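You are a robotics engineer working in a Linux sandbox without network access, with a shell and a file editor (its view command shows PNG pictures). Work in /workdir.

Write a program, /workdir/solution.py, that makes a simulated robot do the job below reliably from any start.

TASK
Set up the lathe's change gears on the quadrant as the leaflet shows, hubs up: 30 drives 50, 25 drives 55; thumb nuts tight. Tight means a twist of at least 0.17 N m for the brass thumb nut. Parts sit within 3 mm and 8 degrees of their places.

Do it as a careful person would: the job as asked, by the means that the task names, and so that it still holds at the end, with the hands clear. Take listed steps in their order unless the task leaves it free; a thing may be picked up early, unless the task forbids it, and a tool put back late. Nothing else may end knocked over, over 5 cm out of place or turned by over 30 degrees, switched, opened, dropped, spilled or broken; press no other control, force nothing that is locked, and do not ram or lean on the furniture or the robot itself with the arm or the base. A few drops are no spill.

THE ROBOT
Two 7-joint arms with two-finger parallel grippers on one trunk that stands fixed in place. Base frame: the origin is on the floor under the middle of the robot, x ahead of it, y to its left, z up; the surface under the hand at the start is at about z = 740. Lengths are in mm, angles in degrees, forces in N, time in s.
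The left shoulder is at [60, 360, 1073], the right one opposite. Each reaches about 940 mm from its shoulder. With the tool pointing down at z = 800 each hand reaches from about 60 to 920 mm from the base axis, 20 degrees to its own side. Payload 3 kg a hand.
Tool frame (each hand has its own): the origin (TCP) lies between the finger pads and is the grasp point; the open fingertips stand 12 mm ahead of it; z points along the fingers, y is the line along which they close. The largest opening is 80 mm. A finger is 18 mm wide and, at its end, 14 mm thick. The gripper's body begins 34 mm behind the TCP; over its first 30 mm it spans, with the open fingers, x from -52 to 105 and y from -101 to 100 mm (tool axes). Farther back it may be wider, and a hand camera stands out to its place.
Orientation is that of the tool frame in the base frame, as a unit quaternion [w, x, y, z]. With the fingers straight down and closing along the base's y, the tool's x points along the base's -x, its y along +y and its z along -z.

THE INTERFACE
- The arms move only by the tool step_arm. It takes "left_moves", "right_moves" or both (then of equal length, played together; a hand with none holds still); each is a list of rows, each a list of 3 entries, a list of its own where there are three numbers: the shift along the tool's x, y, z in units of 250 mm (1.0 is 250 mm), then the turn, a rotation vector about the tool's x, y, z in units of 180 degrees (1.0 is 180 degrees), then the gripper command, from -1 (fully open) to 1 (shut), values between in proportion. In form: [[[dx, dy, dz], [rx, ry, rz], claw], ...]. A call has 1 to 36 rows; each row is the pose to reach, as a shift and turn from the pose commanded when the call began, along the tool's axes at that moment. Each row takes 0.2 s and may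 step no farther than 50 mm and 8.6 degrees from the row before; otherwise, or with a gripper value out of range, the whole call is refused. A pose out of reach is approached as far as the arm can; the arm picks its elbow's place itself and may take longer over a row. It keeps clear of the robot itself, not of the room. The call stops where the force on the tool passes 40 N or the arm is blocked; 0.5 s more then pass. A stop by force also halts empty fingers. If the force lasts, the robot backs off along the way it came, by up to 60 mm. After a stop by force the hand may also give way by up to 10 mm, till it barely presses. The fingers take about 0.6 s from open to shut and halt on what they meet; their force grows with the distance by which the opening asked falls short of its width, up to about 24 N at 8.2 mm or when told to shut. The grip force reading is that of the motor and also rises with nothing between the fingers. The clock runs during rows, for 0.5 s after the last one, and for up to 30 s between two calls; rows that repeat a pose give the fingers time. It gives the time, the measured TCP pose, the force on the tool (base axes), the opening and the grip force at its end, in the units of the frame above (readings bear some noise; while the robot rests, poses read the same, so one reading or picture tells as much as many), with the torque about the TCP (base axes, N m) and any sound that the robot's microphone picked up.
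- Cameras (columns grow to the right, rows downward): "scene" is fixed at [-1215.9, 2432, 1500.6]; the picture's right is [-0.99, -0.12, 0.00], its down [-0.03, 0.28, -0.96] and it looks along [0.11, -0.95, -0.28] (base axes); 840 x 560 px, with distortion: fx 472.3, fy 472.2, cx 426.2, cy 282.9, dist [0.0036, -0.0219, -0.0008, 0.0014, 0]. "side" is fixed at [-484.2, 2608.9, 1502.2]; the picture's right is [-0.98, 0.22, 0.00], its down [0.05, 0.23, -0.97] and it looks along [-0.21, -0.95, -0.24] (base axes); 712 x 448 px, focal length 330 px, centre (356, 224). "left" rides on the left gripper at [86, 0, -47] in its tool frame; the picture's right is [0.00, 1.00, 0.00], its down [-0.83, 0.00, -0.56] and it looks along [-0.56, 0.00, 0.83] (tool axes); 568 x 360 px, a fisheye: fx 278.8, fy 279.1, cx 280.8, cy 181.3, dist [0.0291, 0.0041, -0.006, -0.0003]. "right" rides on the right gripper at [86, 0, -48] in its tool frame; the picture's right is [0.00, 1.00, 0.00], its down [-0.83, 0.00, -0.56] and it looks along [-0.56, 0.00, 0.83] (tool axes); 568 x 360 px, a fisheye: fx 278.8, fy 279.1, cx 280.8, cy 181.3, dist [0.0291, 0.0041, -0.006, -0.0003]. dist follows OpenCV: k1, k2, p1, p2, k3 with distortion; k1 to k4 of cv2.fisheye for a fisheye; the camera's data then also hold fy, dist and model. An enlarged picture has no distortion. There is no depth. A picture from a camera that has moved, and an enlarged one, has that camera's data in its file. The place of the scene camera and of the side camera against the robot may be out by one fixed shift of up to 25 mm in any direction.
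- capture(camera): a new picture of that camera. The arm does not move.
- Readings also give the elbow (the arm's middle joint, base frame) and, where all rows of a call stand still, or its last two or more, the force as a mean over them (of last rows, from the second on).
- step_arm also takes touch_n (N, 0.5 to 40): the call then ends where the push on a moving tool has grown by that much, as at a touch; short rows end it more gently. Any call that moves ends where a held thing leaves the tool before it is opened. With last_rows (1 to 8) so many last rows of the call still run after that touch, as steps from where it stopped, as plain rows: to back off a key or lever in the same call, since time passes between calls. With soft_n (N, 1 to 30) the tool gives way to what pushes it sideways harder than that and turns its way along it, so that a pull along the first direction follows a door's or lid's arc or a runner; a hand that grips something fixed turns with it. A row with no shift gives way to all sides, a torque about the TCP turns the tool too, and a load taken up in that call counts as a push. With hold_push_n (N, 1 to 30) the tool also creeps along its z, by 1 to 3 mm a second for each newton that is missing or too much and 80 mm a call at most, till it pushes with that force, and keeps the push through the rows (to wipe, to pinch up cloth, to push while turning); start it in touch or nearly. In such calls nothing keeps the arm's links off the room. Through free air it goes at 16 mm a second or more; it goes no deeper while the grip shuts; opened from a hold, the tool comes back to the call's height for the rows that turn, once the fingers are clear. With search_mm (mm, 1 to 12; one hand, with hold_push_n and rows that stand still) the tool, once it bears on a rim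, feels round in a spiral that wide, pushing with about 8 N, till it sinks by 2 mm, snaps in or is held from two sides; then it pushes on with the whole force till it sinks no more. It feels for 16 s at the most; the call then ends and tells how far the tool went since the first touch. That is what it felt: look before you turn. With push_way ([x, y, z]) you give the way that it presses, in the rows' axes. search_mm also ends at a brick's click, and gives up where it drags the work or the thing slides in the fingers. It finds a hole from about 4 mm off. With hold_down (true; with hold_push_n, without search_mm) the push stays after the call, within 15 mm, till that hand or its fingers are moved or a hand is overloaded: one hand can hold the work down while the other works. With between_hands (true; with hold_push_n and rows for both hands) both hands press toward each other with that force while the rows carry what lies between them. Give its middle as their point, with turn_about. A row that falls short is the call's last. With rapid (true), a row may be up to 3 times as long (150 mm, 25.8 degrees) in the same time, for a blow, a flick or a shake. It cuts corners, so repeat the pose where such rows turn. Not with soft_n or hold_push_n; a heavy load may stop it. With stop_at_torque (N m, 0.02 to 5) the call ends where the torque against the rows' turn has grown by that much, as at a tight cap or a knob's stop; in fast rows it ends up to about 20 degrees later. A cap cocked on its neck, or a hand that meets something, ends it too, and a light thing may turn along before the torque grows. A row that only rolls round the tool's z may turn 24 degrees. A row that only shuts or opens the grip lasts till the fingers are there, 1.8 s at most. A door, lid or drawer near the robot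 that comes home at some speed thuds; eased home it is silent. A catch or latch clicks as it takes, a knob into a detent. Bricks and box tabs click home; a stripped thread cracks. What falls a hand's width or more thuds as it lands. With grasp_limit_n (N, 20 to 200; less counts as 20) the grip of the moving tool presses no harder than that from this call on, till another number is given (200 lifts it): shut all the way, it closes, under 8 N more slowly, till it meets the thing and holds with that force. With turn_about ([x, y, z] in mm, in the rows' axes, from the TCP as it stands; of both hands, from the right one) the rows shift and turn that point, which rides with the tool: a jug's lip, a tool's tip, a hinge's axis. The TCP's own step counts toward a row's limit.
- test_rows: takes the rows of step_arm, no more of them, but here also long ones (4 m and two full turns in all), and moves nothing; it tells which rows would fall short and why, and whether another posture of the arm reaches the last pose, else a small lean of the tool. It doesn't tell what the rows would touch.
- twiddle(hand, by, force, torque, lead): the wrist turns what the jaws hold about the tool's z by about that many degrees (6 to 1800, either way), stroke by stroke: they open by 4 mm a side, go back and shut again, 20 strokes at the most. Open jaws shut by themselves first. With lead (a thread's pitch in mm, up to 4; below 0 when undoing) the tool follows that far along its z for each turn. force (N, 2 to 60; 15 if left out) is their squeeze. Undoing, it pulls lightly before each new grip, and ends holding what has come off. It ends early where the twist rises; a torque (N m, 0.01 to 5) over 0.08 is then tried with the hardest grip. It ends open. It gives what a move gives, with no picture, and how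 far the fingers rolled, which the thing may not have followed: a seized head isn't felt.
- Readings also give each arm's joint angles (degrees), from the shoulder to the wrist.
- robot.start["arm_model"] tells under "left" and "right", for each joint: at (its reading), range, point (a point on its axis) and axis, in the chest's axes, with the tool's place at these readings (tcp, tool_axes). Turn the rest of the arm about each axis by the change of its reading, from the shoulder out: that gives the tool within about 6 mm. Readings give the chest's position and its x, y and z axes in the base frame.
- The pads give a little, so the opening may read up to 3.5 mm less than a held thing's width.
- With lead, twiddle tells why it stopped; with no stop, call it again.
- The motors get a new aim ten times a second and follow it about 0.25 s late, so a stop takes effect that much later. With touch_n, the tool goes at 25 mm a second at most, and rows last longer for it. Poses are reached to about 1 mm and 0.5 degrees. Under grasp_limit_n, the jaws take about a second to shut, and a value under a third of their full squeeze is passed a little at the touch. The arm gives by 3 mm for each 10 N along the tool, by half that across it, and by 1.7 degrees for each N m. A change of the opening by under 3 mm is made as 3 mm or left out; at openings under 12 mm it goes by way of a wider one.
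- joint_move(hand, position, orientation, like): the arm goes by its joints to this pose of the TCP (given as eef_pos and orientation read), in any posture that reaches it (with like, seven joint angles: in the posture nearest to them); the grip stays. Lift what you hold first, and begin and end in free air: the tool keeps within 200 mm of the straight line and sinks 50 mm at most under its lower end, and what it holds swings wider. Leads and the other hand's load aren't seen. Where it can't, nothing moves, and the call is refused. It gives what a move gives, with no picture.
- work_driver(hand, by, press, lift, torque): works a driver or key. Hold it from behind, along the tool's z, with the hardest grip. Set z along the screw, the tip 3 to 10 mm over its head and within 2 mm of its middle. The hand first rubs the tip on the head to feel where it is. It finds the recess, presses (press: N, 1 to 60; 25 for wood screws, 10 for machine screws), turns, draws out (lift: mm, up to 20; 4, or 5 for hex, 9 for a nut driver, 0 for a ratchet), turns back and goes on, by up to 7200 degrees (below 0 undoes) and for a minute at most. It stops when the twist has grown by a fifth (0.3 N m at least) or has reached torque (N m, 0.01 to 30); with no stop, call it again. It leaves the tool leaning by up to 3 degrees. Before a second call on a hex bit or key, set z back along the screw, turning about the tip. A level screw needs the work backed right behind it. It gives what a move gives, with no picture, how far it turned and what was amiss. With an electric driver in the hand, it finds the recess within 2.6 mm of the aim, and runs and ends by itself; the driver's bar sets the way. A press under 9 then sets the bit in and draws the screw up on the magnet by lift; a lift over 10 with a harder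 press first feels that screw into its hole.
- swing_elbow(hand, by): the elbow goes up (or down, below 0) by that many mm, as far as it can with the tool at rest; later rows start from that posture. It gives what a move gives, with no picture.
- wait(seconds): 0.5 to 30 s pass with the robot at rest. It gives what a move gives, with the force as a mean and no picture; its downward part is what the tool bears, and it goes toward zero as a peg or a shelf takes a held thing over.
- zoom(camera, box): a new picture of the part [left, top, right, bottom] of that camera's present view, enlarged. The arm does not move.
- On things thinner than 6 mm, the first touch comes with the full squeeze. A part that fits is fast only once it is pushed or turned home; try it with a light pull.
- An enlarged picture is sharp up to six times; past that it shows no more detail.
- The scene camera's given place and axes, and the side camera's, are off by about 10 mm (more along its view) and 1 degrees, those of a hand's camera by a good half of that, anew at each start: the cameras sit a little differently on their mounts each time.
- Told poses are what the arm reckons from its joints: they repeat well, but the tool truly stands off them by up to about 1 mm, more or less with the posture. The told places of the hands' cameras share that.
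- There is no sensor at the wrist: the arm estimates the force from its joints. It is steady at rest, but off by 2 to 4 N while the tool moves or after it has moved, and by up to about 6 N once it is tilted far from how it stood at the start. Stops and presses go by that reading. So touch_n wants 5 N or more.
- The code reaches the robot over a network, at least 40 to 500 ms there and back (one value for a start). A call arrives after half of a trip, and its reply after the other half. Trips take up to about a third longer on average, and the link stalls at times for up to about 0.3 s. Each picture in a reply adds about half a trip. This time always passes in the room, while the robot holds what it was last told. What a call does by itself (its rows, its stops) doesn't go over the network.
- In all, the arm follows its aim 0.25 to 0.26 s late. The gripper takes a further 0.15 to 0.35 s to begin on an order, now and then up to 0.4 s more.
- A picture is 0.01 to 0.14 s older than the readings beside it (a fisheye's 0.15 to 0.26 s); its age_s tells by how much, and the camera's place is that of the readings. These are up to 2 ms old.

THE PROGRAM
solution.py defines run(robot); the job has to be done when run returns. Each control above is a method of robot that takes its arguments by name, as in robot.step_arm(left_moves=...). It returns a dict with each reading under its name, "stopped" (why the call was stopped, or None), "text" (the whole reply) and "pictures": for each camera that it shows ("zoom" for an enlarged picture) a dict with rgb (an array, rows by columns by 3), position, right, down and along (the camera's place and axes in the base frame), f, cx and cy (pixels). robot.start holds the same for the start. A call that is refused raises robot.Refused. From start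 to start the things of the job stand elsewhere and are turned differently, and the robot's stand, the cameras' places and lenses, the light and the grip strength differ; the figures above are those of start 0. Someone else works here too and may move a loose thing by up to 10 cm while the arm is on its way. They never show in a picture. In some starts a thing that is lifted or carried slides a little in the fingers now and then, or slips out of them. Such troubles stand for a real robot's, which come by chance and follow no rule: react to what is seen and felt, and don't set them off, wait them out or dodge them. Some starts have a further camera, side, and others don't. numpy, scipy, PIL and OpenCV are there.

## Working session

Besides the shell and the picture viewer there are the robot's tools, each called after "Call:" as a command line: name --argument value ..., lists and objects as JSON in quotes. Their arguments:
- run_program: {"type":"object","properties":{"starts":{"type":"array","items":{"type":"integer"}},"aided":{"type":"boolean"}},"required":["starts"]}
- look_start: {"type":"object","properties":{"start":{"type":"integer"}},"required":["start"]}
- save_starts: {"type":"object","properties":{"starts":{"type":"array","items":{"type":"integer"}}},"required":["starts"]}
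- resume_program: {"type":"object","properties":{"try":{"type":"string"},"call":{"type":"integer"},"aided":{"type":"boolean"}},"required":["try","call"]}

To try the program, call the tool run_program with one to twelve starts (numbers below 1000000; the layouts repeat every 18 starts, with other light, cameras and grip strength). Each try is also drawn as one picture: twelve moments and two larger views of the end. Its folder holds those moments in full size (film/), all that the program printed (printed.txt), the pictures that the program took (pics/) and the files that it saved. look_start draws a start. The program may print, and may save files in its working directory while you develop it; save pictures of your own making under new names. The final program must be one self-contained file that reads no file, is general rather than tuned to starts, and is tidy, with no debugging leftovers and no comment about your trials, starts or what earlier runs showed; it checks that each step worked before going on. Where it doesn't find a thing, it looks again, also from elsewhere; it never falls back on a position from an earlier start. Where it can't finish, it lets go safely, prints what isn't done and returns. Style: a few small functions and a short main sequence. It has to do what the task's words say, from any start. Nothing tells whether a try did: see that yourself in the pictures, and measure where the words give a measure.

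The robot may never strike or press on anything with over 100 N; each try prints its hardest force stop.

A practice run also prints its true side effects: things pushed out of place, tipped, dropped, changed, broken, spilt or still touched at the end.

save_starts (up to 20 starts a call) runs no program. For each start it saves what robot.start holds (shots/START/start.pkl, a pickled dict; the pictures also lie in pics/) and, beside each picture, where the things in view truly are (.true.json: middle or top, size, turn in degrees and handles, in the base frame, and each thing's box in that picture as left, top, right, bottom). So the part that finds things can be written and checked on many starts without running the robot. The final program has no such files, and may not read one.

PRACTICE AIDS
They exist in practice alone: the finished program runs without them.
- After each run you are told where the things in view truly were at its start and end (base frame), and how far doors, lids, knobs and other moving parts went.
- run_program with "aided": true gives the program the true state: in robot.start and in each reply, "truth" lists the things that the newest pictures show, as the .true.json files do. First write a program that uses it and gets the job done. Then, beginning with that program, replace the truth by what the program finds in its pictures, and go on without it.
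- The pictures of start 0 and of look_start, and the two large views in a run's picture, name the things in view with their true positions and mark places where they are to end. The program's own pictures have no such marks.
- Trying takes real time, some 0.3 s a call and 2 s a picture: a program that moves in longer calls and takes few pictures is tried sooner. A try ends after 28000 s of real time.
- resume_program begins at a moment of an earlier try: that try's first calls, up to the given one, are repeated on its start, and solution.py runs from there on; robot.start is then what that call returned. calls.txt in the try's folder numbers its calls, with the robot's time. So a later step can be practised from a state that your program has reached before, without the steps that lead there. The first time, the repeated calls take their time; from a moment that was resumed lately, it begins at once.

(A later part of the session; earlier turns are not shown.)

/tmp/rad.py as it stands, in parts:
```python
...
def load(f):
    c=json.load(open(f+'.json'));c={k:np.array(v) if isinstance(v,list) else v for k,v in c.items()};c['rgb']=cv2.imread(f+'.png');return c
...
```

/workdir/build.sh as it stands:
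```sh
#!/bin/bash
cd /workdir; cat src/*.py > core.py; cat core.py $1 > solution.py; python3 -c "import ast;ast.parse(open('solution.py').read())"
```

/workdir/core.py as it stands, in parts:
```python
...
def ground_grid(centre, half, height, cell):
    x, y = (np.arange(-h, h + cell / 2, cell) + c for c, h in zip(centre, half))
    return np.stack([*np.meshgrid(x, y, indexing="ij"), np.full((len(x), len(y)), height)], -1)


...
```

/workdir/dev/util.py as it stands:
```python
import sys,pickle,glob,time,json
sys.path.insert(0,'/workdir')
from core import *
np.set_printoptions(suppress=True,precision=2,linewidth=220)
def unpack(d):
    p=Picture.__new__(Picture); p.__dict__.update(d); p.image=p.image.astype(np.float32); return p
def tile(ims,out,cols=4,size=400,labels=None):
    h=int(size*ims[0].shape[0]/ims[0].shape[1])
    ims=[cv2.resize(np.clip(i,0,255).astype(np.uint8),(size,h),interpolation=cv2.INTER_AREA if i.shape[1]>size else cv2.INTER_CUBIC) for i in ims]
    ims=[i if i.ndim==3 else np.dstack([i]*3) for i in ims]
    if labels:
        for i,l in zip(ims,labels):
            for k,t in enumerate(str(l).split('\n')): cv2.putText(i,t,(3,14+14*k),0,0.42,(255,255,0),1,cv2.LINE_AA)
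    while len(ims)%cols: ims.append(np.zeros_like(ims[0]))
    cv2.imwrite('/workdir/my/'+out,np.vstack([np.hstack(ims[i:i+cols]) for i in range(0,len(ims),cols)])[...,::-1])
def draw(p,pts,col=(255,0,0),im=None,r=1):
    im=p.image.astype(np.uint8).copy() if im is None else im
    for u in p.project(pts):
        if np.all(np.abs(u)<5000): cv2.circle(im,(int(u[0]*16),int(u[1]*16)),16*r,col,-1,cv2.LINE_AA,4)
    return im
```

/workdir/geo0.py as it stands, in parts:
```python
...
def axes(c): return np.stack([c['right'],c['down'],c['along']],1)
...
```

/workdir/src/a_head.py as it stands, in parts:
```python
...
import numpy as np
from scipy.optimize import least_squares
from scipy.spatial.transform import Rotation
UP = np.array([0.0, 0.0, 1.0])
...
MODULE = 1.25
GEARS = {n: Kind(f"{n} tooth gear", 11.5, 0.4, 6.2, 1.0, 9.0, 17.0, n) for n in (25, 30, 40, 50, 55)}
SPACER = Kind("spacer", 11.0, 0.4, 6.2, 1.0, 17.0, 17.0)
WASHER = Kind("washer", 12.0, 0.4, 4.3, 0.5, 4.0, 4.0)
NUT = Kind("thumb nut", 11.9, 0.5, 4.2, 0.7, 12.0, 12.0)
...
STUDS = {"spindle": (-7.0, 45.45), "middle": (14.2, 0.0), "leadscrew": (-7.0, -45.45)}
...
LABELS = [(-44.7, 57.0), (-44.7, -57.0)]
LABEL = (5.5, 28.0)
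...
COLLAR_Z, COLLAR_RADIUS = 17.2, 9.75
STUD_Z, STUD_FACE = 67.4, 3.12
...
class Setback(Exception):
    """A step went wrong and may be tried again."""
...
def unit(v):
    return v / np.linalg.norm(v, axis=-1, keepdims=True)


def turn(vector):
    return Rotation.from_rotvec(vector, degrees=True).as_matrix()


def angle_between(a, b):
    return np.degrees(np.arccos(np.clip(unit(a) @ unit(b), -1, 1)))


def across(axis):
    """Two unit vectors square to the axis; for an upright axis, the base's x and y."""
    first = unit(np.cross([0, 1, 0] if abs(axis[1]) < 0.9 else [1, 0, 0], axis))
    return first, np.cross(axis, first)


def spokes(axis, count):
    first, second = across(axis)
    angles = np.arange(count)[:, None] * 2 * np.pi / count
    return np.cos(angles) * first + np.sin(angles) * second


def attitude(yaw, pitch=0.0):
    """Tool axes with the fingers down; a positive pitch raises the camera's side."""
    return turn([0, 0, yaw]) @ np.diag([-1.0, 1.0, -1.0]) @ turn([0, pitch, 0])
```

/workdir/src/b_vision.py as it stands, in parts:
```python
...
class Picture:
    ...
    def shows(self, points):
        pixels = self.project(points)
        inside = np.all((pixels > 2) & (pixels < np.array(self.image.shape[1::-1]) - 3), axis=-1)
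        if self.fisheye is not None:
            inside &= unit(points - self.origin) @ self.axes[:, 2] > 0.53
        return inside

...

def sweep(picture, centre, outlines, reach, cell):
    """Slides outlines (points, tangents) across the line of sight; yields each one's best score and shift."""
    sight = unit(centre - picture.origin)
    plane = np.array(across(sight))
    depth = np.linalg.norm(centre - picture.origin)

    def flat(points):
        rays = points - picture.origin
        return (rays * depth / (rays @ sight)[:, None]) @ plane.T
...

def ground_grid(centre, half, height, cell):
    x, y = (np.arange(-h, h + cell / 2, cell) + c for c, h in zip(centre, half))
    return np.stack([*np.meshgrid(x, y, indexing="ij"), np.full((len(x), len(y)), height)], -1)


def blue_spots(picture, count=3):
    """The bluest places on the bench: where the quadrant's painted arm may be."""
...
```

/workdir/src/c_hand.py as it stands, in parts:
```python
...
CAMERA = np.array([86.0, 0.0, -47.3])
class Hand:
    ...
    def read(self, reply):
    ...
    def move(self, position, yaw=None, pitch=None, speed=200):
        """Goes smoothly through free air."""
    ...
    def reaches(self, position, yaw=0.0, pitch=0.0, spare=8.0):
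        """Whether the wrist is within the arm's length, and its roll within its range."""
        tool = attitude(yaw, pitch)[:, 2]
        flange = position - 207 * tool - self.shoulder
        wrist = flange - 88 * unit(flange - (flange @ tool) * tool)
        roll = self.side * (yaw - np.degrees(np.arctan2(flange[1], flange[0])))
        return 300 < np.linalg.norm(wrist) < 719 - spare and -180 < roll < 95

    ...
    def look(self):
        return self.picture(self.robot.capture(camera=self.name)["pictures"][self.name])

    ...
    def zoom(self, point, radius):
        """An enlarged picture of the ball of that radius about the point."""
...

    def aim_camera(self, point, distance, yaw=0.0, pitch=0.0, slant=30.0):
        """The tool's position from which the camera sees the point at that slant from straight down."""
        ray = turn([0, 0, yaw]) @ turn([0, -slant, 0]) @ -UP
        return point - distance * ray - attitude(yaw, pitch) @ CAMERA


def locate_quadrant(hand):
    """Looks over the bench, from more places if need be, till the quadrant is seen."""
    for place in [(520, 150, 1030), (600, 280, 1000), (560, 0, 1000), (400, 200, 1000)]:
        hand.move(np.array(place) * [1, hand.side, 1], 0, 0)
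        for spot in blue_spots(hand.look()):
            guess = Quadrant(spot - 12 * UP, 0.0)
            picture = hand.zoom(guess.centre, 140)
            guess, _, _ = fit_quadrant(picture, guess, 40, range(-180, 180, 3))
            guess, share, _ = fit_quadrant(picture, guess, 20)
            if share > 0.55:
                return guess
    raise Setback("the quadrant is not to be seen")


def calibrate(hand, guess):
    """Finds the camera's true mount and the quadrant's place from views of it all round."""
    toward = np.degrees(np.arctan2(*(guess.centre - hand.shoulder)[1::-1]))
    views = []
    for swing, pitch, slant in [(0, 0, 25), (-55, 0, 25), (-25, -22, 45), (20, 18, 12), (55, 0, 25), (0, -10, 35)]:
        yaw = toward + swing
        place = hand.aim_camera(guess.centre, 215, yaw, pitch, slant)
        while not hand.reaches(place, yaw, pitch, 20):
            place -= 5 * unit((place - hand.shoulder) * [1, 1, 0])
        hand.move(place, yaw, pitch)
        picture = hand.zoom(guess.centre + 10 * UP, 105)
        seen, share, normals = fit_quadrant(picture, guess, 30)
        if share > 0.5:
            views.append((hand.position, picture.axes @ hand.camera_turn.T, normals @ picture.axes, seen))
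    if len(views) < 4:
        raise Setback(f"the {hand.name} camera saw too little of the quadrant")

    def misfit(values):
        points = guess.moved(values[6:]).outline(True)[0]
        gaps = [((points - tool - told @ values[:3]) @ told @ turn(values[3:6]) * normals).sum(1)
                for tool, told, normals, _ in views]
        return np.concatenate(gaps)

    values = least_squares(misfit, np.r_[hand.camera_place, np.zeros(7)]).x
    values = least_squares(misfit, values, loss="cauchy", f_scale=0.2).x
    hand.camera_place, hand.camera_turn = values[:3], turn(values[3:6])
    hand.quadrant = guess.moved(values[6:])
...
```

View /workdir/my/b.png

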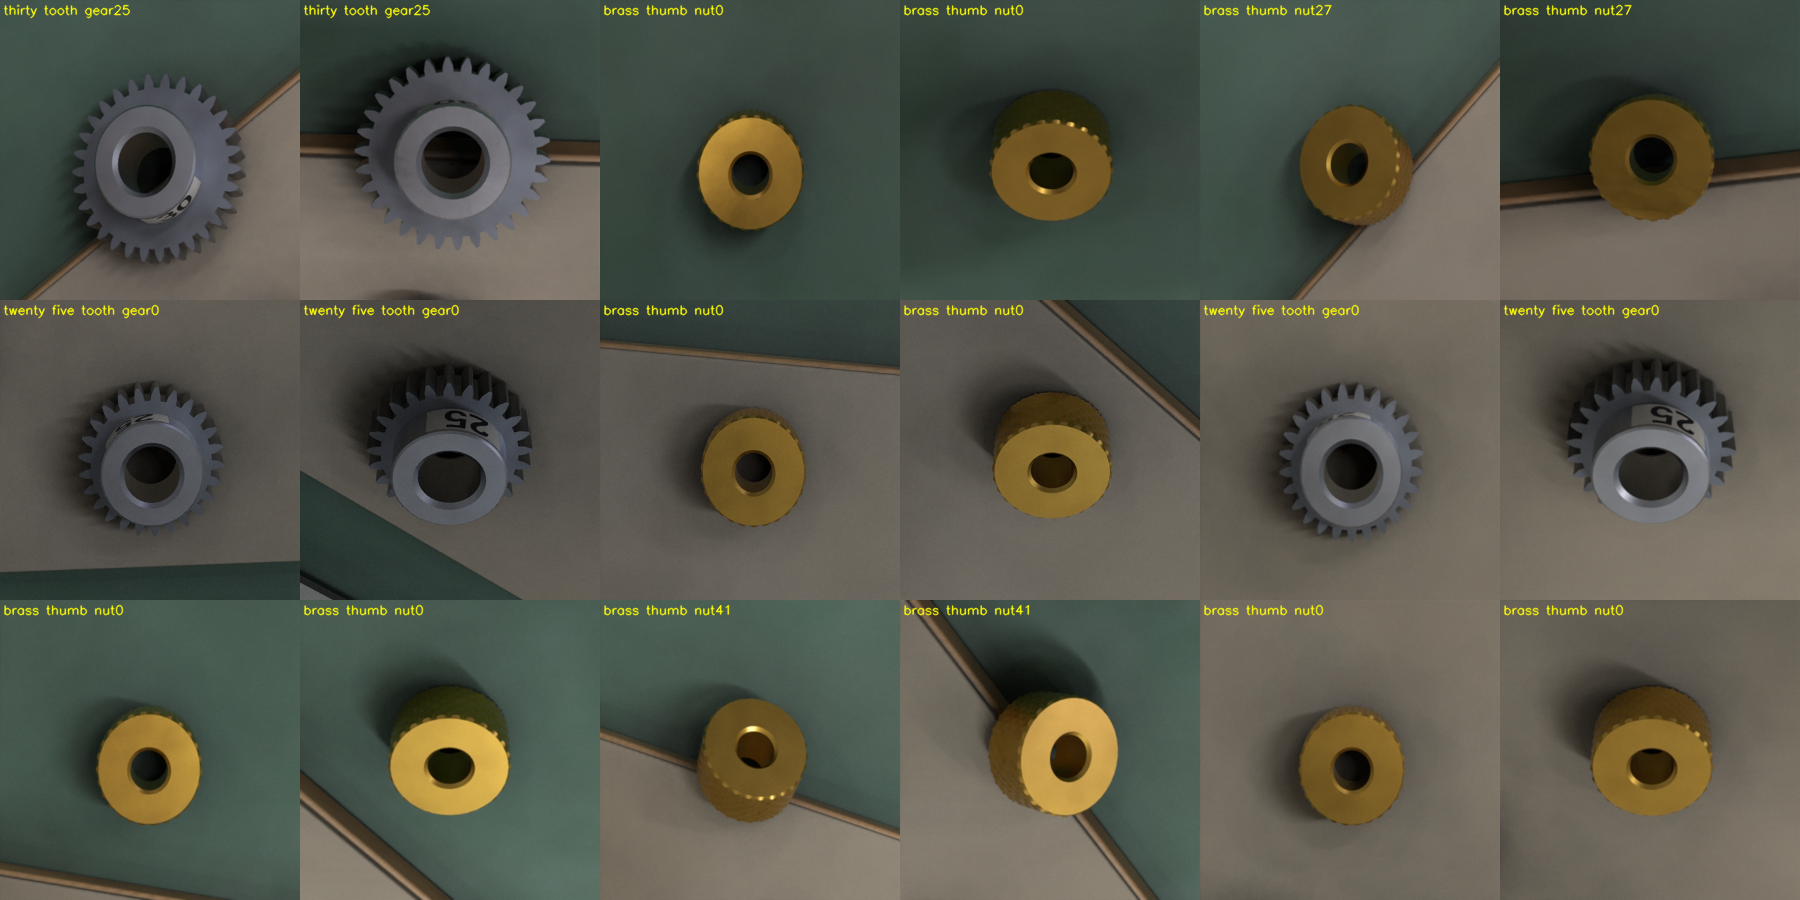

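```bash
cd /workdir && python3 - <<'E'
s=open('src/b_vision.py').read()
a=s.index('def sweep(')
b=s.index('def ground_grid')
new='''def sweep(picture, things, reach, cell):
    """Slides each thing across the line of sight; gives them where they match the edges best, the best first."""
    centre = things[0].origin
    sight = unit(centre - picture.origin)
    plane = np.array(across(sight))
    depth = np.linalg.norm(centre - picture.origin)

    def flat(points):
        rays = points - picture.origin
        return (rays * depth / (rays @ sight)[:, None]) @ plane.T

    outlines = [thing.outline(picture) for thing in things]
    size = int(max(np.abs(flat(points)).max() for points, _ in outlines) / cell) + 2
    margin = int(reach / cell)
    steps = np.arange(-size - margin, size + margin + 1) * cell
    grid = centre + steps[None, :, None] * plane[0] + steps[:, None, None] * plane[1]
    patch = np.sqrt(picture.colours(grid, max(0.7, 0.6 * cell / picture.grain(centre))) + 10)
    dx, dy = cv2.Sobel(patch, -1, 1, 0), cv2.Sobel(patch, -1, 0, 1)
    xx, yy, xy = (dx * dx).sum(-1), (dy * dy).sum(-1), (dx * dy).sum(-1)
    weight = picture.shows(grid) / (xx + yy + 4 * np.median(xx + yy) + 0.3)
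    edges = cv2.GaussianBlur(np.dstack([(yy - xx) * weight, -2 * xy * weight]).astype(np.float32), (0, 0), 0.8)
    matches = []
    for thing, (points, tangents) in zip(things, outlines):
        at = flat(points)
        way = unit(flat(points + 0.01 * tangents) - at)
        cells = np.rint(at / cell).astype(int) + size
        template = np.zeros((2 * size + 1, 2 * size + 1, 2), np.float32)
        np.add.at(template, (cells[:, 1], cells[:, 0]),
                  np.stack([way[:, 0] ** 2 - way[:, 1] ** 2, 2 * way[:, 0] * way[:, 1]], -1))
        _, score, _, best = cv2.minMaxLoc(cv2.matchTemplate(edges, template, cv2.TM_CCORR))
        shift = (np.array(best) - margin) * cell @ plane
        matches.append((score / np.sqrt(len(points)), replace(thing, origin=thing.origin + shift)))
    return [thing for _, thing in sorted(matches, key=lambda match: -match[0])]


def find_edges(picture, points, tangents, reach):
    """The edge beside each outline point, as the normal of its plane through the camera; zero where there is none."""
    grain = picture.grain(points.mean(0))
    normals = unit(np.cross(points - picture.origin, tangents))
    count = int(max(reach / grain, 1.5) * 3) + 1
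    offsets = np.arange(-count, count + 1) * grain / 3
    line = points[:, None] + offsets[None, :, None] * normals[:, None]
    strip = np.concatenate([line + k * grain * tangents[:, None] for k in (-2, -1, 0, 1, 2)])
    profile = np.sqrt(picture.colours(strip) + 10).reshape(5, *line.shape).mean(0)
    slope = np.linalg.norm(np.gradient(profile, axis=1), axis=-1) * 3
    inner = slope[:, 1:-1]
    peaks = np.where((inner >= slope[:, :-2]) & (inner > slope[:, 2:]), inner, 0)
    best = (np.sqrt(peaks) * np.exp(-(offsets[1:-1] / offsets[-1]) ** 2)).argmax(1)
    rows = np.arange(len(points))
    found = (peaks[rows, best] > 0.12) & picture.shows(points)
    return unit(np.cross(line[rows, best + 1] - picture.origin, tangents)) * found[:, None]


def fit(picture, guess, slack, reaches):
    """Lays a thing's outline on the picture's edges; gives it with the share of the outline that lies on them.

    Its shift and turn from the guess, in its own axes, are held loosely to within the slack.
    """
    change, slack = np.zeros(6), np.array(slack, float)
    grain = picture.grain(guess.origin)
    for reach in reaches:
        thing = guess.moved(change)
        points, tangents = thing.outline(picture)
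        local = thing.local(points)
        normals = find_edges(picture, points, tangents, reach)
        scale = max(reach / 4, grain / 2)

        def gaps(trial):
            return ((guess.moved(trial).place(local) - picture.origin) * normals).sum(1)

        def misfit(trial):
            scaled = gaps(trial) / scale
            return np.r_[np.sign(scaled) * np.sqrt(np.log1p(scaled ** 2)), trial / slack]

        change = least_squares(misfit, change, x_scale=slack, max_nfev=12).x
    return guess.moved(change), np.mean(normals.any(1) & (np.abs(gaps(change)) < max(0.12, 0.8 * grain)))


# ---------------------------------------------------------------- the quadrant and the parts

@dataclass(eq=False)
class Body:
    origin: np.ndarray
    axes: np.ndarray

    def place(self, local):
        return self.origin + np.asarray(local, float) @ self.axes.T

    def local(self, points):
        return (points - self.origin) @ self.axes

    def moved(self, change):
        return replace(self, origin=self.place(change[:3]), axes=self.axes @ turn(change[3:]))

    def outline(self, picture):
        """Points on the edges that this camera should see, and the edges' directions there."""
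        points, tangents = (np.vstack(column) for column in zip(*self.edges(self.local(picture.origin))))
        return self.place(points), tangents @ self.axes.T


@dataclass(eq=False)
class Quadrant(Body):
    bare: bool = True

    def stud(self, name, height=STUD_Z):
        return self.place([*STUDS[name], height])

    def edges(self, eye):
        """The labels' borders; while the studs are bare, their ends and collars too."""
        for middle in LABELS:
            for along, count in ((0, 6), (1, 20)):
                for side in (-1, 1):
                    edge = np.full((count, 2), float(side))
                    edge[:, along] = np.linspace(-0.85, 0.85, count)
                    yield np.c_[middle + edge * LABEL, np.zeros(count)], np.tile(np.eye(3)[along], (count, 1))
        for radius, height, count in [(STUD_FACE, STUD_Z, 12), (COLLAR_RADIUS, COLLAR_Z, 24)] * self.bare:
            for stud in STUDS.values():
                yield [*stud, height] + radius * spokes(UP, count), np.cross(UP, spokes(UP, count))


@dataclass(eq=False)
class Part(Body):
    """Its origin is the middle of its top face, and z its axis; a gear's x points at a tooth."""
    kind: Kind

    @property
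    def axis(self):
        return self.axes[:, 2]

    @property
    def foot(self):
        return self.origin - self.kind.height * self.axis

    def edges(self, eye):
        kind, out = self.kind, spokes(UP, 40)
        rings = [(kind.radius - kind.bevel, 0, UP), (kind.radius, kind.bevel, out + UP),
                 (kind.bore + kind.bore_bevel, 0, UP), (kind.bore, kind.bore_bevel, UP - out),
                 (kind.radius, kind.wall, out)]
        for radius, depth, normal in rings:
            points = radius * out - depth * UP
            seen = (unit(eye - points) * unit(normal)).sum(1) > 0.1
            yield points[seen], np.cross(UP, out[seen])
        count = int(kind.wall * np.linalg.norm(unit(eye)[:2]) / 1.5)
        for side in (-1, 1):
            angle = np.arctan2(eye[1], eye[0]) + side * np.arccos(min(1, kind.radius / np.hypot(*eye[:2])))
            depths = (np.arange(count)[:, None] + 0.5) * kind.wall / max(count, 1)
            yield kind.radius * np.array([np.cos(angle), np.sin(angle), 0]) - depths * UP, np.tile(UP, (count, 1))


def fit_quadrant(picture, guess, reach, yaws=(0,)):
    """The quadrant near the guess, and the share of its outline that was seen."""
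    sight = unit(guess.origin - picture.origin) @ guess.axes
    depths = (0, -5, 5, -10, 10, -15, 15) if len(yaws) == 1 and reach > 10 else (0,)
    trials = [guess.moved([*(depth * sight), 0, 0, yaw]) for yaw in yaws for depth in depths]
    seen, share = fit(picture, sweep(picture, trials, reach, 1.0)[0], (5, 5, 8, 1, 1, 2), (2.5, 2, 1.5, 1, 0.7, 0.5))
    return replace(seen, axes=turn([0, 0, heading(seen.axes[:, 0])])), share


def read_teeth(picture, gear):
    """The gear turned so that its x points at a tooth, and how clearly its number of teeth shows."""
    teeth = gear.kind.teeth
    out = spokes(UP, 12 * teeth)
    radii = MODULE * (teeth / 2 + np.array([-1.9, -0.6, -0.3, 0, 0.3]))
    rings = gear.place(radii[:, None, None] * out - gear.kind.wall * UP)
    colours = np.sqrt(picture.colours(rings) + 10)
    unlike_disc = np.tanh(np.linalg.norm(colours[1:] - colours[0], axis=-1)).mean(0)
    ripple = (unlike_disc - uniform_filter1d(unlike_disc, 12, mode="wrap")) * picture.shows(rings[-1])
    wave = -np.fft.rfft(ripple)[teeth] / len(ripple)
    return gear.moved([0, 0, 0, 0, 0, -np.angle(wave, deg=True) / teeth]), abs(wave) / (ripple.std() + 0.02)


def looks_like(picture, part):
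    """Whether the face has its kind's colour: only bronze and brass are warm."""
    kind = part.kind
    face = part.place((kind.radius + kind.bore) / 2 * spokes(UP, 24))
    red, _, blue = np.median(picture.colours(face[None])[0], axis=0)
    warm = red > 1.45 * blue + 5 or (red > 240 and not kind.teeth)
    return warm == (kind in (SPACER, NUT))


def find_part(picture, near, reach, kinds, tilts=range(0, 55, 9)):
    """The part of one of these kinds that is best seen near that point, or None."""
    leans = [turn(tilt * way) for tilt in tilts for way in spokes(UP, max(1, round(tilt / 1.6)))]
    leans = [axes for axes in leans if angle_between(axes[:, 2], picture.origin - near) < 70]
    best, best_share = None, 0.0
    for kind in {replace(kind, name="", teeth=0): kind for kind in kinds}.values():
        for guess in sweep(picture, [Part(near, axes, kind) for axes in leans], reach, 0.5)[:2]:
            part, share = fit(picture, guess, (3, 3, 6, 8, 8, 1), (1.2, 0.8, 0.5, 0.3, 0.2))
            if kind.teeth:
                part, clearness = max((read_teeth(picture, replace(part, kind=gear)) for gear in GEARS.values()),
                                      key=lambda reading: reading[1])
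                share *= clearness > 0.2
            if share > best_share and looks_like(picture, part):
                best, best_share = part, share
    return best, best_share


'''
open('src/b_vision.py','w').write(s[:a]+new+s[b:])
s=open('src/a_head.py').read()
s=s.replace('''def across(axis):''','''def heading(v):
    return np.degrees(np.arctan2(v[1], v[0]))


def across(axis):''').replace('from scipy.optimize','from scipy.ndimage import uniform_filter1d\nfrom scipy.optimize')
open('src/a_head.py','w').write(s)
s=open('src/c_hand.py').read()
a=s.index('def locate_quadrant')
s=s[:a]+'''def locate_quadrant(hand):
    """Looks over the bench, from more places if need be, till the quadrant is seen."""
    for place in [(520, 150, 1030), (600, 280, 1000), (560, 0, 1000), (400, 200, 1000)]:
        hand.move(np.array(place) * [1, hand.side, 1], 0, 0)
        for spot in blue_spots(hand.look()):
            guess = Quadrant(spot - 12 * UP, np.eye(3))
            picture = hand.zoom(guess.origin, 140)
            guess, _ = fit_quadrant(picture, guess, 40, range(-180, 180, 3))
            guess, share = fit_quadrant(picture, guess, 20)
            if share > 0.6:
                return guess
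    raise Setback("the quadrant is not to be seen")


def calibrate(hand, guess):
    """Finds the camera's true mount and the quadrant's place from views of it all round."""
    toward = heading(guess.origin - hand.shoulder)
    views = []
    for swing, pitch, slant in [(0, 0, 25), (-55, 0, 25), (-25, -22, 45), (20, 18, 12), (55, 0, 25), (0, -10, 35)]:
        yaw = toward + swing
        hand.move(hand.viewpoint(guess.origin, 215, yaw, pitch, slant), yaw, pitch)
        picture = hand.zoom(guess.origin + 10 * UP, 105)
        seen, share = fit_quadrant(picture, guess, 30)
        if share > 0.5:
            normals = find_edges(picture, *seen.outline(picture), 0.5)
            views.append((hand.position, picture.axes @ hand.camera_turn.T, normals @ picture.axes))
    if len(views) < 4:
        raise Setback(f"the {hand.name} camera saw too little of the quadrant")

    def quadrant(values):
        return guess.moved([*values[6:9], 0, 0, values[9]])

    def misfit(values):
        points = quadrant(values).outline(picture)[0]
        return np.concatenate([((points - tool - told @ values[:3]) @ told @ turn(values[3:6]) * normals).sum(1)
                               for tool, told, normals in views])

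    values = least_squares(misfit, np.r_[hand.camera_place, np.zeros(7)]).x
    values = least_squares(misfit, values, loss="cauchy", f_scale=0.2).x
    hand.camera_place, hand.camera_turn = values[:3], turn(values[3:6])
    hand.quadrant = replace(quadrant(values), bare=False)
    return views, misfit(values)


'''
a=s.index('    def aim_camera'); b=s.index('def locate_quadrant')
s=s[:a]+'''    def viewpoint(self, point, distance, yaw, pitch, slant):
        """A place for the tool, within reach, from which the camera sees the point at about that slant."""
        ray = turn([0, 0, yaw]) @ turn([0, -slant, 0]) @ -UP
        place = point - distance * ray - attitude(yaw, pitch) @ CAMERA
        for _ in range(60):
            if not self.reaches(place, yaw, pitch, 20):
                place -= 5 * unit((place - self.shoulder) * [1, 1, 0])
        return place


'''+s[b:]
open('src/c_hand.py','w').write(s)
E
./build.sh
cat > dev/o_parts.py <<'E'
import sys; sys.path.insert(0,'/workdir/dev')
from util import *
NM={'twenty five tooth gear':GEARS[25],'thirty tooth gear':GEARS[30],'forty tooth gear':GEARS[40],'fifty tooth gear':GEARS[50],'fifty five tooth gear':GEARS[55],'bronze spacer':SPACER,'black stud washer':WASHER,'brass thumb nut':NUT}
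KINDS=[*GEARS.values(),SPACER,WASHER,NUT]
mode=sys.argv[1]
for f in sys.argv[2:]:
  for d in pickle.load(open(f'runs/{f}/data.pkl','rb')):
    if d[0]!=mode: continue
    x=d[3]; k=NM[x['name']]; c=np.array(x['centre'])
    out=[]
    for p in (d[2] if mode=='near' else [d[2]]):
        p=unpack(p); t=time.time()
        top=c+[0,0,k.height/2]; s=unit(top-p.origin)
        near=top+s*(760-top[2])/s[2]+[5,-4,0] if mode=='far' else top+[2,-1,1]
        part,sh=find_part(p,near,25 if mode=='far' else 8,KINDS if mode=='far' else [k])
        if part is None: out.append('NONE'); continue
        e=part.origin-part.axis*part.kind.height/2-c
        ph=''
        if k.teeth:
            _,cl=read_teeth(p,part); ph=f' cl {cl:.2f} ph {((heading(part.axes[:,0])-x["yaw"])*k.teeth/360+.25)%1-.25:.2f}'
        out.append(f'{"" if part.kind==k else "WRONG "+part.kind.name} {sh:.2f} {np.round(e,1)} t{angle_between(part.axis,UP):.1f}{ph} {time.time()-t:.1f}s')
    print(k.name[:8],x['tilt'],*out,sep=' |')
E
python3 dev/o_parts.py far 013_start21 013_start30 013_start35
```

```text
50 tooth |0 | 0.81 [0.7 0.6 0.2] t0.7 cl 0.60 ph 0.03 2.3s
spacer |0 | 0.94 [0.5 0.6 1. ] t0.9 2.4s
spacer |0 | 0.80 [ 0.5  3.3 -3.7] t1.3 2.0s
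30 tooth |25 | 0.85 [ 1.1  0.1 -0. ] t25.3 cl 0.59 ph 0.03 2.2s
washer |0 | 0.85 [ 1.8  0.5 -2.2] t1.0 2.0s
washer |0 | 0.83 [ 1.5  0.  -1.7] t0.8 2.1s
washer |0 | 0.83 [ 1.6 -0.4 -2.1] t1.2 2.1s
thumb nu |0 | 0.72 [-0.2  0.9  3.1] t0.6 2.1s
thumb nu |27 | 0.82 [0.2 0.  0.8] t26.5 1.9s
25 tooth |0 | 0.87 [ 0.6 -0.5  1.6] t0.9 cl 0.47 ph -0.05 2.0s
55 tooth |0 | 0.91 [ 1.  -0.2  0.2] t1.0 cl 0.61 ph -0.02 2.3s
40 tooth |0 | 0.96 [0.7 0.4 2.2] t1.6 cl 0.60 ph -0.02 2.3s
thumb nu |0 | 0.82 [ 0.9 -0.1  1. ] t1.2 1.9s
30 tooth |0 | 0.95 [0.1 0.6 1.4] t1.4 cl 0.60 ph -0.01 2.3s
50 tooth |0 | 0.86 [0.2 0.6 0.2] t1.0 cl 0.61 ph -0.02 2.2s
spacer |0 | 0.89 [0.2 0.5 0.6] t0.3 2.2s
spacer |0 | 0.90 [0.4 0.1 0.1] t0.5 1.9s
washer |0 | 0.87 [ 0.7  0.1 -1.1] t0.7 1.9s
washer |0 | 0.90 [ 0.9 -0.3 -1.7] t0.7 1.8s
washer |0 | 0.90 [ 1.  -0.7 -1.8] t0.5 1.9s
25 tooth |0 | 0.75 [ 0.2 -0.6 -2.9] t1.7 cl 0.49 ph 0.02 2.0s
55 tooth |0 | 0.79 [ 0.8 -0.5 -1.5] t0.6 cl 0.61 ph 0.03 1.8s
40 tooth |0 | 0.74 [ 0.2 -0.5 -0.7] t1.5 cl 0.60 ph -0.00 2.0s
thumb nu |0 | 0.72 [-0.7 -0.9  3.3] t0.9 2.0s
thumb nu |41 | 0.75 [-0.9  0.8 -1.2] t40.2 1.9s
thumb nu |0 | 0.80 [-0.4  0.6  0.5] t0.4 2.0s
30 tooth |0 | 0.89 [0.1 0.7 0.3] t0.8 cl 0.56 ph 0.02 2.0s
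50 tooth |0 | 0.91 [ 0.4  1.3 -0.4] t0.5 cl 0.60 ph -0.04 1.8s
spacer |0 | 0.90 [-0.1  1.9 -1.1] t0.6 1.8s
spacer |0 | 0.87 [0.8 0.3 2.1] t4.5 2.2s
washer |0 | 0.92 [ 0.2  0.5 -0.4] t0.1 1.9s
washer |0 | 0.87 [ 0.7  0.4 -1.5] t0.7 2.1s
washer |0 | 0.89 [ 0.5  0.1 -1. ] t0.5 2.1s
thumb nu |0 | 0.85 [-0.6  0.5  1. ] t0.3 2.0s
25 tooth |0 | 0.81 [ 0.6  1.2 -1.9] t0.6 cl 0.39 ph 0.01 1.9s
55 tooth |0 | 0.80 [ 0.2  0.1 -0.8] t0.8 cl 0.61 ph 0.01 2.2s
40 tooth |0 | 0.64 [-0.1 -0.1 -2.3] t0.7 cl 0.61 ph 0.00 2.1s
thumb nu |0 | 0.84 [-0.8 -0.7  0.6] t0.0 1.8s
thumb nu |26 | 0.82 [-0.9  0.1  0.9] t25.3 2.2s
```

```bash
cd /workdir && python3 dev/o_parts.py near 013_start21 013_start30 013_start35
```

```text
30 tooth |25 | 0.94 [ 1.3 -0.  -0.2] t25.0 cl 0.61 ph 0.01 0.4s | 0.96 [ 1.1  0.2 -0.3] t24.9 cl 0.60 ph 0.02 0.3s
50 tooth |0 | 0.85 [0.8 0.2 1. ] t0.2 cl 0.62 ph 0.04 0.4s | 0.91 [0.7 0.3 0.8] t0.3 cl 0.62 ph 0.05 0.3s
spacer |0 | 0.98 [0.8 0.1 0.7] t0.3 0.5s | 0.96 [0.7 0.  0.9] t0.0 0.4s
spacer |0 | 0.98 [0.8 0.3 1. ] t0.0 0.4s | 0.96 [0.8 0.5 1. ] t0.1 0.4s
washer |0 | 0.93 [0.8 0.2 0.3] t0.4 0.4s | 0.84 [0.8 0.3 0.2] t0.2 0.3s
thumb nu |0 | 0.90 [ 0.4 -0.8  1.5] t0.4 0.4s | 0.85 [ 0.2 -0.4  0.8] t0.1 0.4s
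thumb nu |27 | 0.85 [1.3 0.2 0.5] t26.7 0.4s | 0.86 [0.5 0.3 0.9] t27.6 0.4s
25 tooth |0 | 0.95 [0.3 0.1 0.7] t0.3 cl 0.50 ph -0.02 0.4s | 0.97 [0.7 0.2 0.8] t0.2 cl 0.39 ph -0.01 0.3s
55 tooth |0 | 0.96 [ 0.6 -0.2  1.1] t0.3 cl 0.62 ph -0.03 0.4s | 0.94 [ 0.5 -0.4  1.1] t0.2 cl 0.62 ph -0.03 0.3s
thumb nu |0 | 0.89 [0.2 0.  1.9] t0.5 0.4s | 0.89 [ 0.1 -0.3  1.1] t0.5 0.4s
40 tooth |0 | 0.98 [ 0.6 -0.   0.9] t0.4 cl 0.62 ph -0.02 0.4s | 0.97 [ 0.5 -0.3  1.1] t0.2 cl 0.62 ph -0.02 0.3s
30 tooth |0 | 0.98 [ 0.3 -0.1  1.1] t0.1 cl 0.62 ph -0.03 0.4s | 0.96 [ 0.1 -0.2  1.2] t0.2 cl 0.49 ph -0.01 0.3s
50 tooth |0 | 0.93 [ 0.4 -0.2  0.9] t0.3 cl 0.62 ph -0.03 0.4s | 0.96 [ 0.7 -0.   0.5] t0.2 cl 0.62 ph -0.03 0.4s
spacer |0 | 0.99 [ 0.4 -0.4  0.5] t0.1 0.4s | 0.98 [0.7 0.1 0.7] t0.0 0.4s
spacer |0 | 1.00 [ 0.4 -0.1  0.7] t0.1 0.4s | 0.93 [ 0.4 -0.3  0.9] t0.2 0.4s
washer |0 | 0.75 [0.1 0.2 3.7] t7.8 0.4s | 0.84 [ 0.  -0.1  0.8] t0.3 0.3s
25 tooth |0 | 0.95 [ 0.2 -0.4  0.7] t0.4 cl 0.57 ph 0.02 0.4s | 0.94 [-0.1 -0.2  0.7] t0.5 cl 0.37 ph -0.01 0.4s
55 tooth |0 | 0.88 [ 0.4 -0.2  0.5] t0.9 cl 0.60 ph 0.05 0.4s | 0.85 [ 0.5  0.1 -0.2] t0.6 cl 0.61 ph 0.07 0.3s
thumb nu |0 | 0.88 [ 0.2 -0.6  1.9] t2.0 0.4s | 0.86 [ 0.3 -0.6  0.5] t0.1 0.4s
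thumb nu |41 | 0.76 [-0.3 -0.5  1.9] t41.8 0.4s | 0.82 [-0.6 -0.6  0.6] t41.1 0.4s
thumb nu |0 | 0.87 [-0.3 -0.3  1.6] t1.0 0.4s | 0.86 [-0.4 -0.4  0.6] t0.1 0.3s
40 tooth |0 | 0.92 [ 0.2 -0.3  0.5] t0.5 cl 0.63 ph 0.03 0.4s | 0.92 [ 0.  -0.1  0.5] t0.4 cl 0.62 ph 0.03 0.3s
30 tooth |0 | 0.99 [0.3 0.4 0.8] t0.2 cl 0.61 ph 0.03 0.3s | 0.96 [0.5 0.2 0.4] t0.2 cl 0.53 ph 0.03 0.3s
50 tooth |0 | 0.95 [0.  0.4 0.7] t0.4 cl 0.62 ph -0.04 0.4s | 0.94 [0.4 0.4 0.8] t0.4 cl 0.62 ph -0.05 0.3s
spacer |0 | 0.99 [0.2 0.2 0.7] t0.3 0.3s | 0.95 [0.3 0.6 0.6] t0.1 0.4s
spacer |0 | 0.99 [0.  0.2 0.9] t0.1 0.5s | 0.97 [0.5 0.3 0.7] t0.2 0.4s
washer |0 | 0.99 [0.  0.5 0.3] t0.1 0.3s | 0.87 [0.4 0.3 0.5] t0.2 0.3s
thumb nu |0 | 0.87 [0.3 0.2 1.2] t0.3 0.4s | 0.87 [-0.   0.1  0.8] t0.1 0.3s
25 tooth |0 | 0.88 [ 0.2 -0.3  0.2] t0.5 cl 0.47 ph -0.02 0.3s | 0.92 [0.2 1.  1.1] t0.3 cl 0.37 ph -0.03 0.3s
55 tooth |0 | 0.89 [ 0.1 -0.3  0.5] t0.4 cl 0.61 ph 0.01 0.4s | 0.90 [ 0.4 -0.1  0.2] t0.3 cl 0.62 ph -0.00 0.3s
thumb nu |0 | 0.89 [ 0.1 -0.   1. ] t0.9 0.4s | 0.85 [0.3 0.2 0.4] t0.5 0.3s
thumb nu |26 | 0.86 [-0.2  0.2  0.7] t25.2 0.4s | 0.86 [ 0.2  0.6 -0.2] t26.1 0.3s
40 tooth |0 | 0.94 [ 0.3 -0.5  0.8] t0.4 cl 0.62 ph 0.01 0.3s | 0.93 [ 0.1 -0.   0.7] t0.4 cl 0.61 ph 0.01 0.4s
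```

```bash
cd /workdir && cat > /tmp/b.py <<'E'
import sys; sys.path.insert(0,'/workdir/dev')
from util import *
def contrast(picture, grid):
    colours = picture.colours(grid)
    ground = cv2.medianBlur(colours.astype(np.uint8), 61)
    change = np.log((colours + 15) / (ground + 15.0))
    shade = change.mean(-1)
    return np.hypot(0.35*shade, np.linalg.norm(change - shade[..., None], axis=-1))
ims=[]
for f in ('013_start21','013_start30','013_start35'):
  for d in pickle.load(open(f'runs/{f}/data.pkl','rb')):
    if d[0]!='survey': continue
    p=unpack(d[2])
    grid=ground_grid((p.origin[0]+30,p.origin[1]),(170,330),756,2)
    c=contrast(p,grid)*p.shows(grid)
    ims+= [p.colours(grid),np.dstack([cv2.GaussianBlur(c,(0,0),2.5)*700]*3)]
tile(ims,'a.png',4,480)
E
python3 /tmp/b.py
```

```text
(no output)
```

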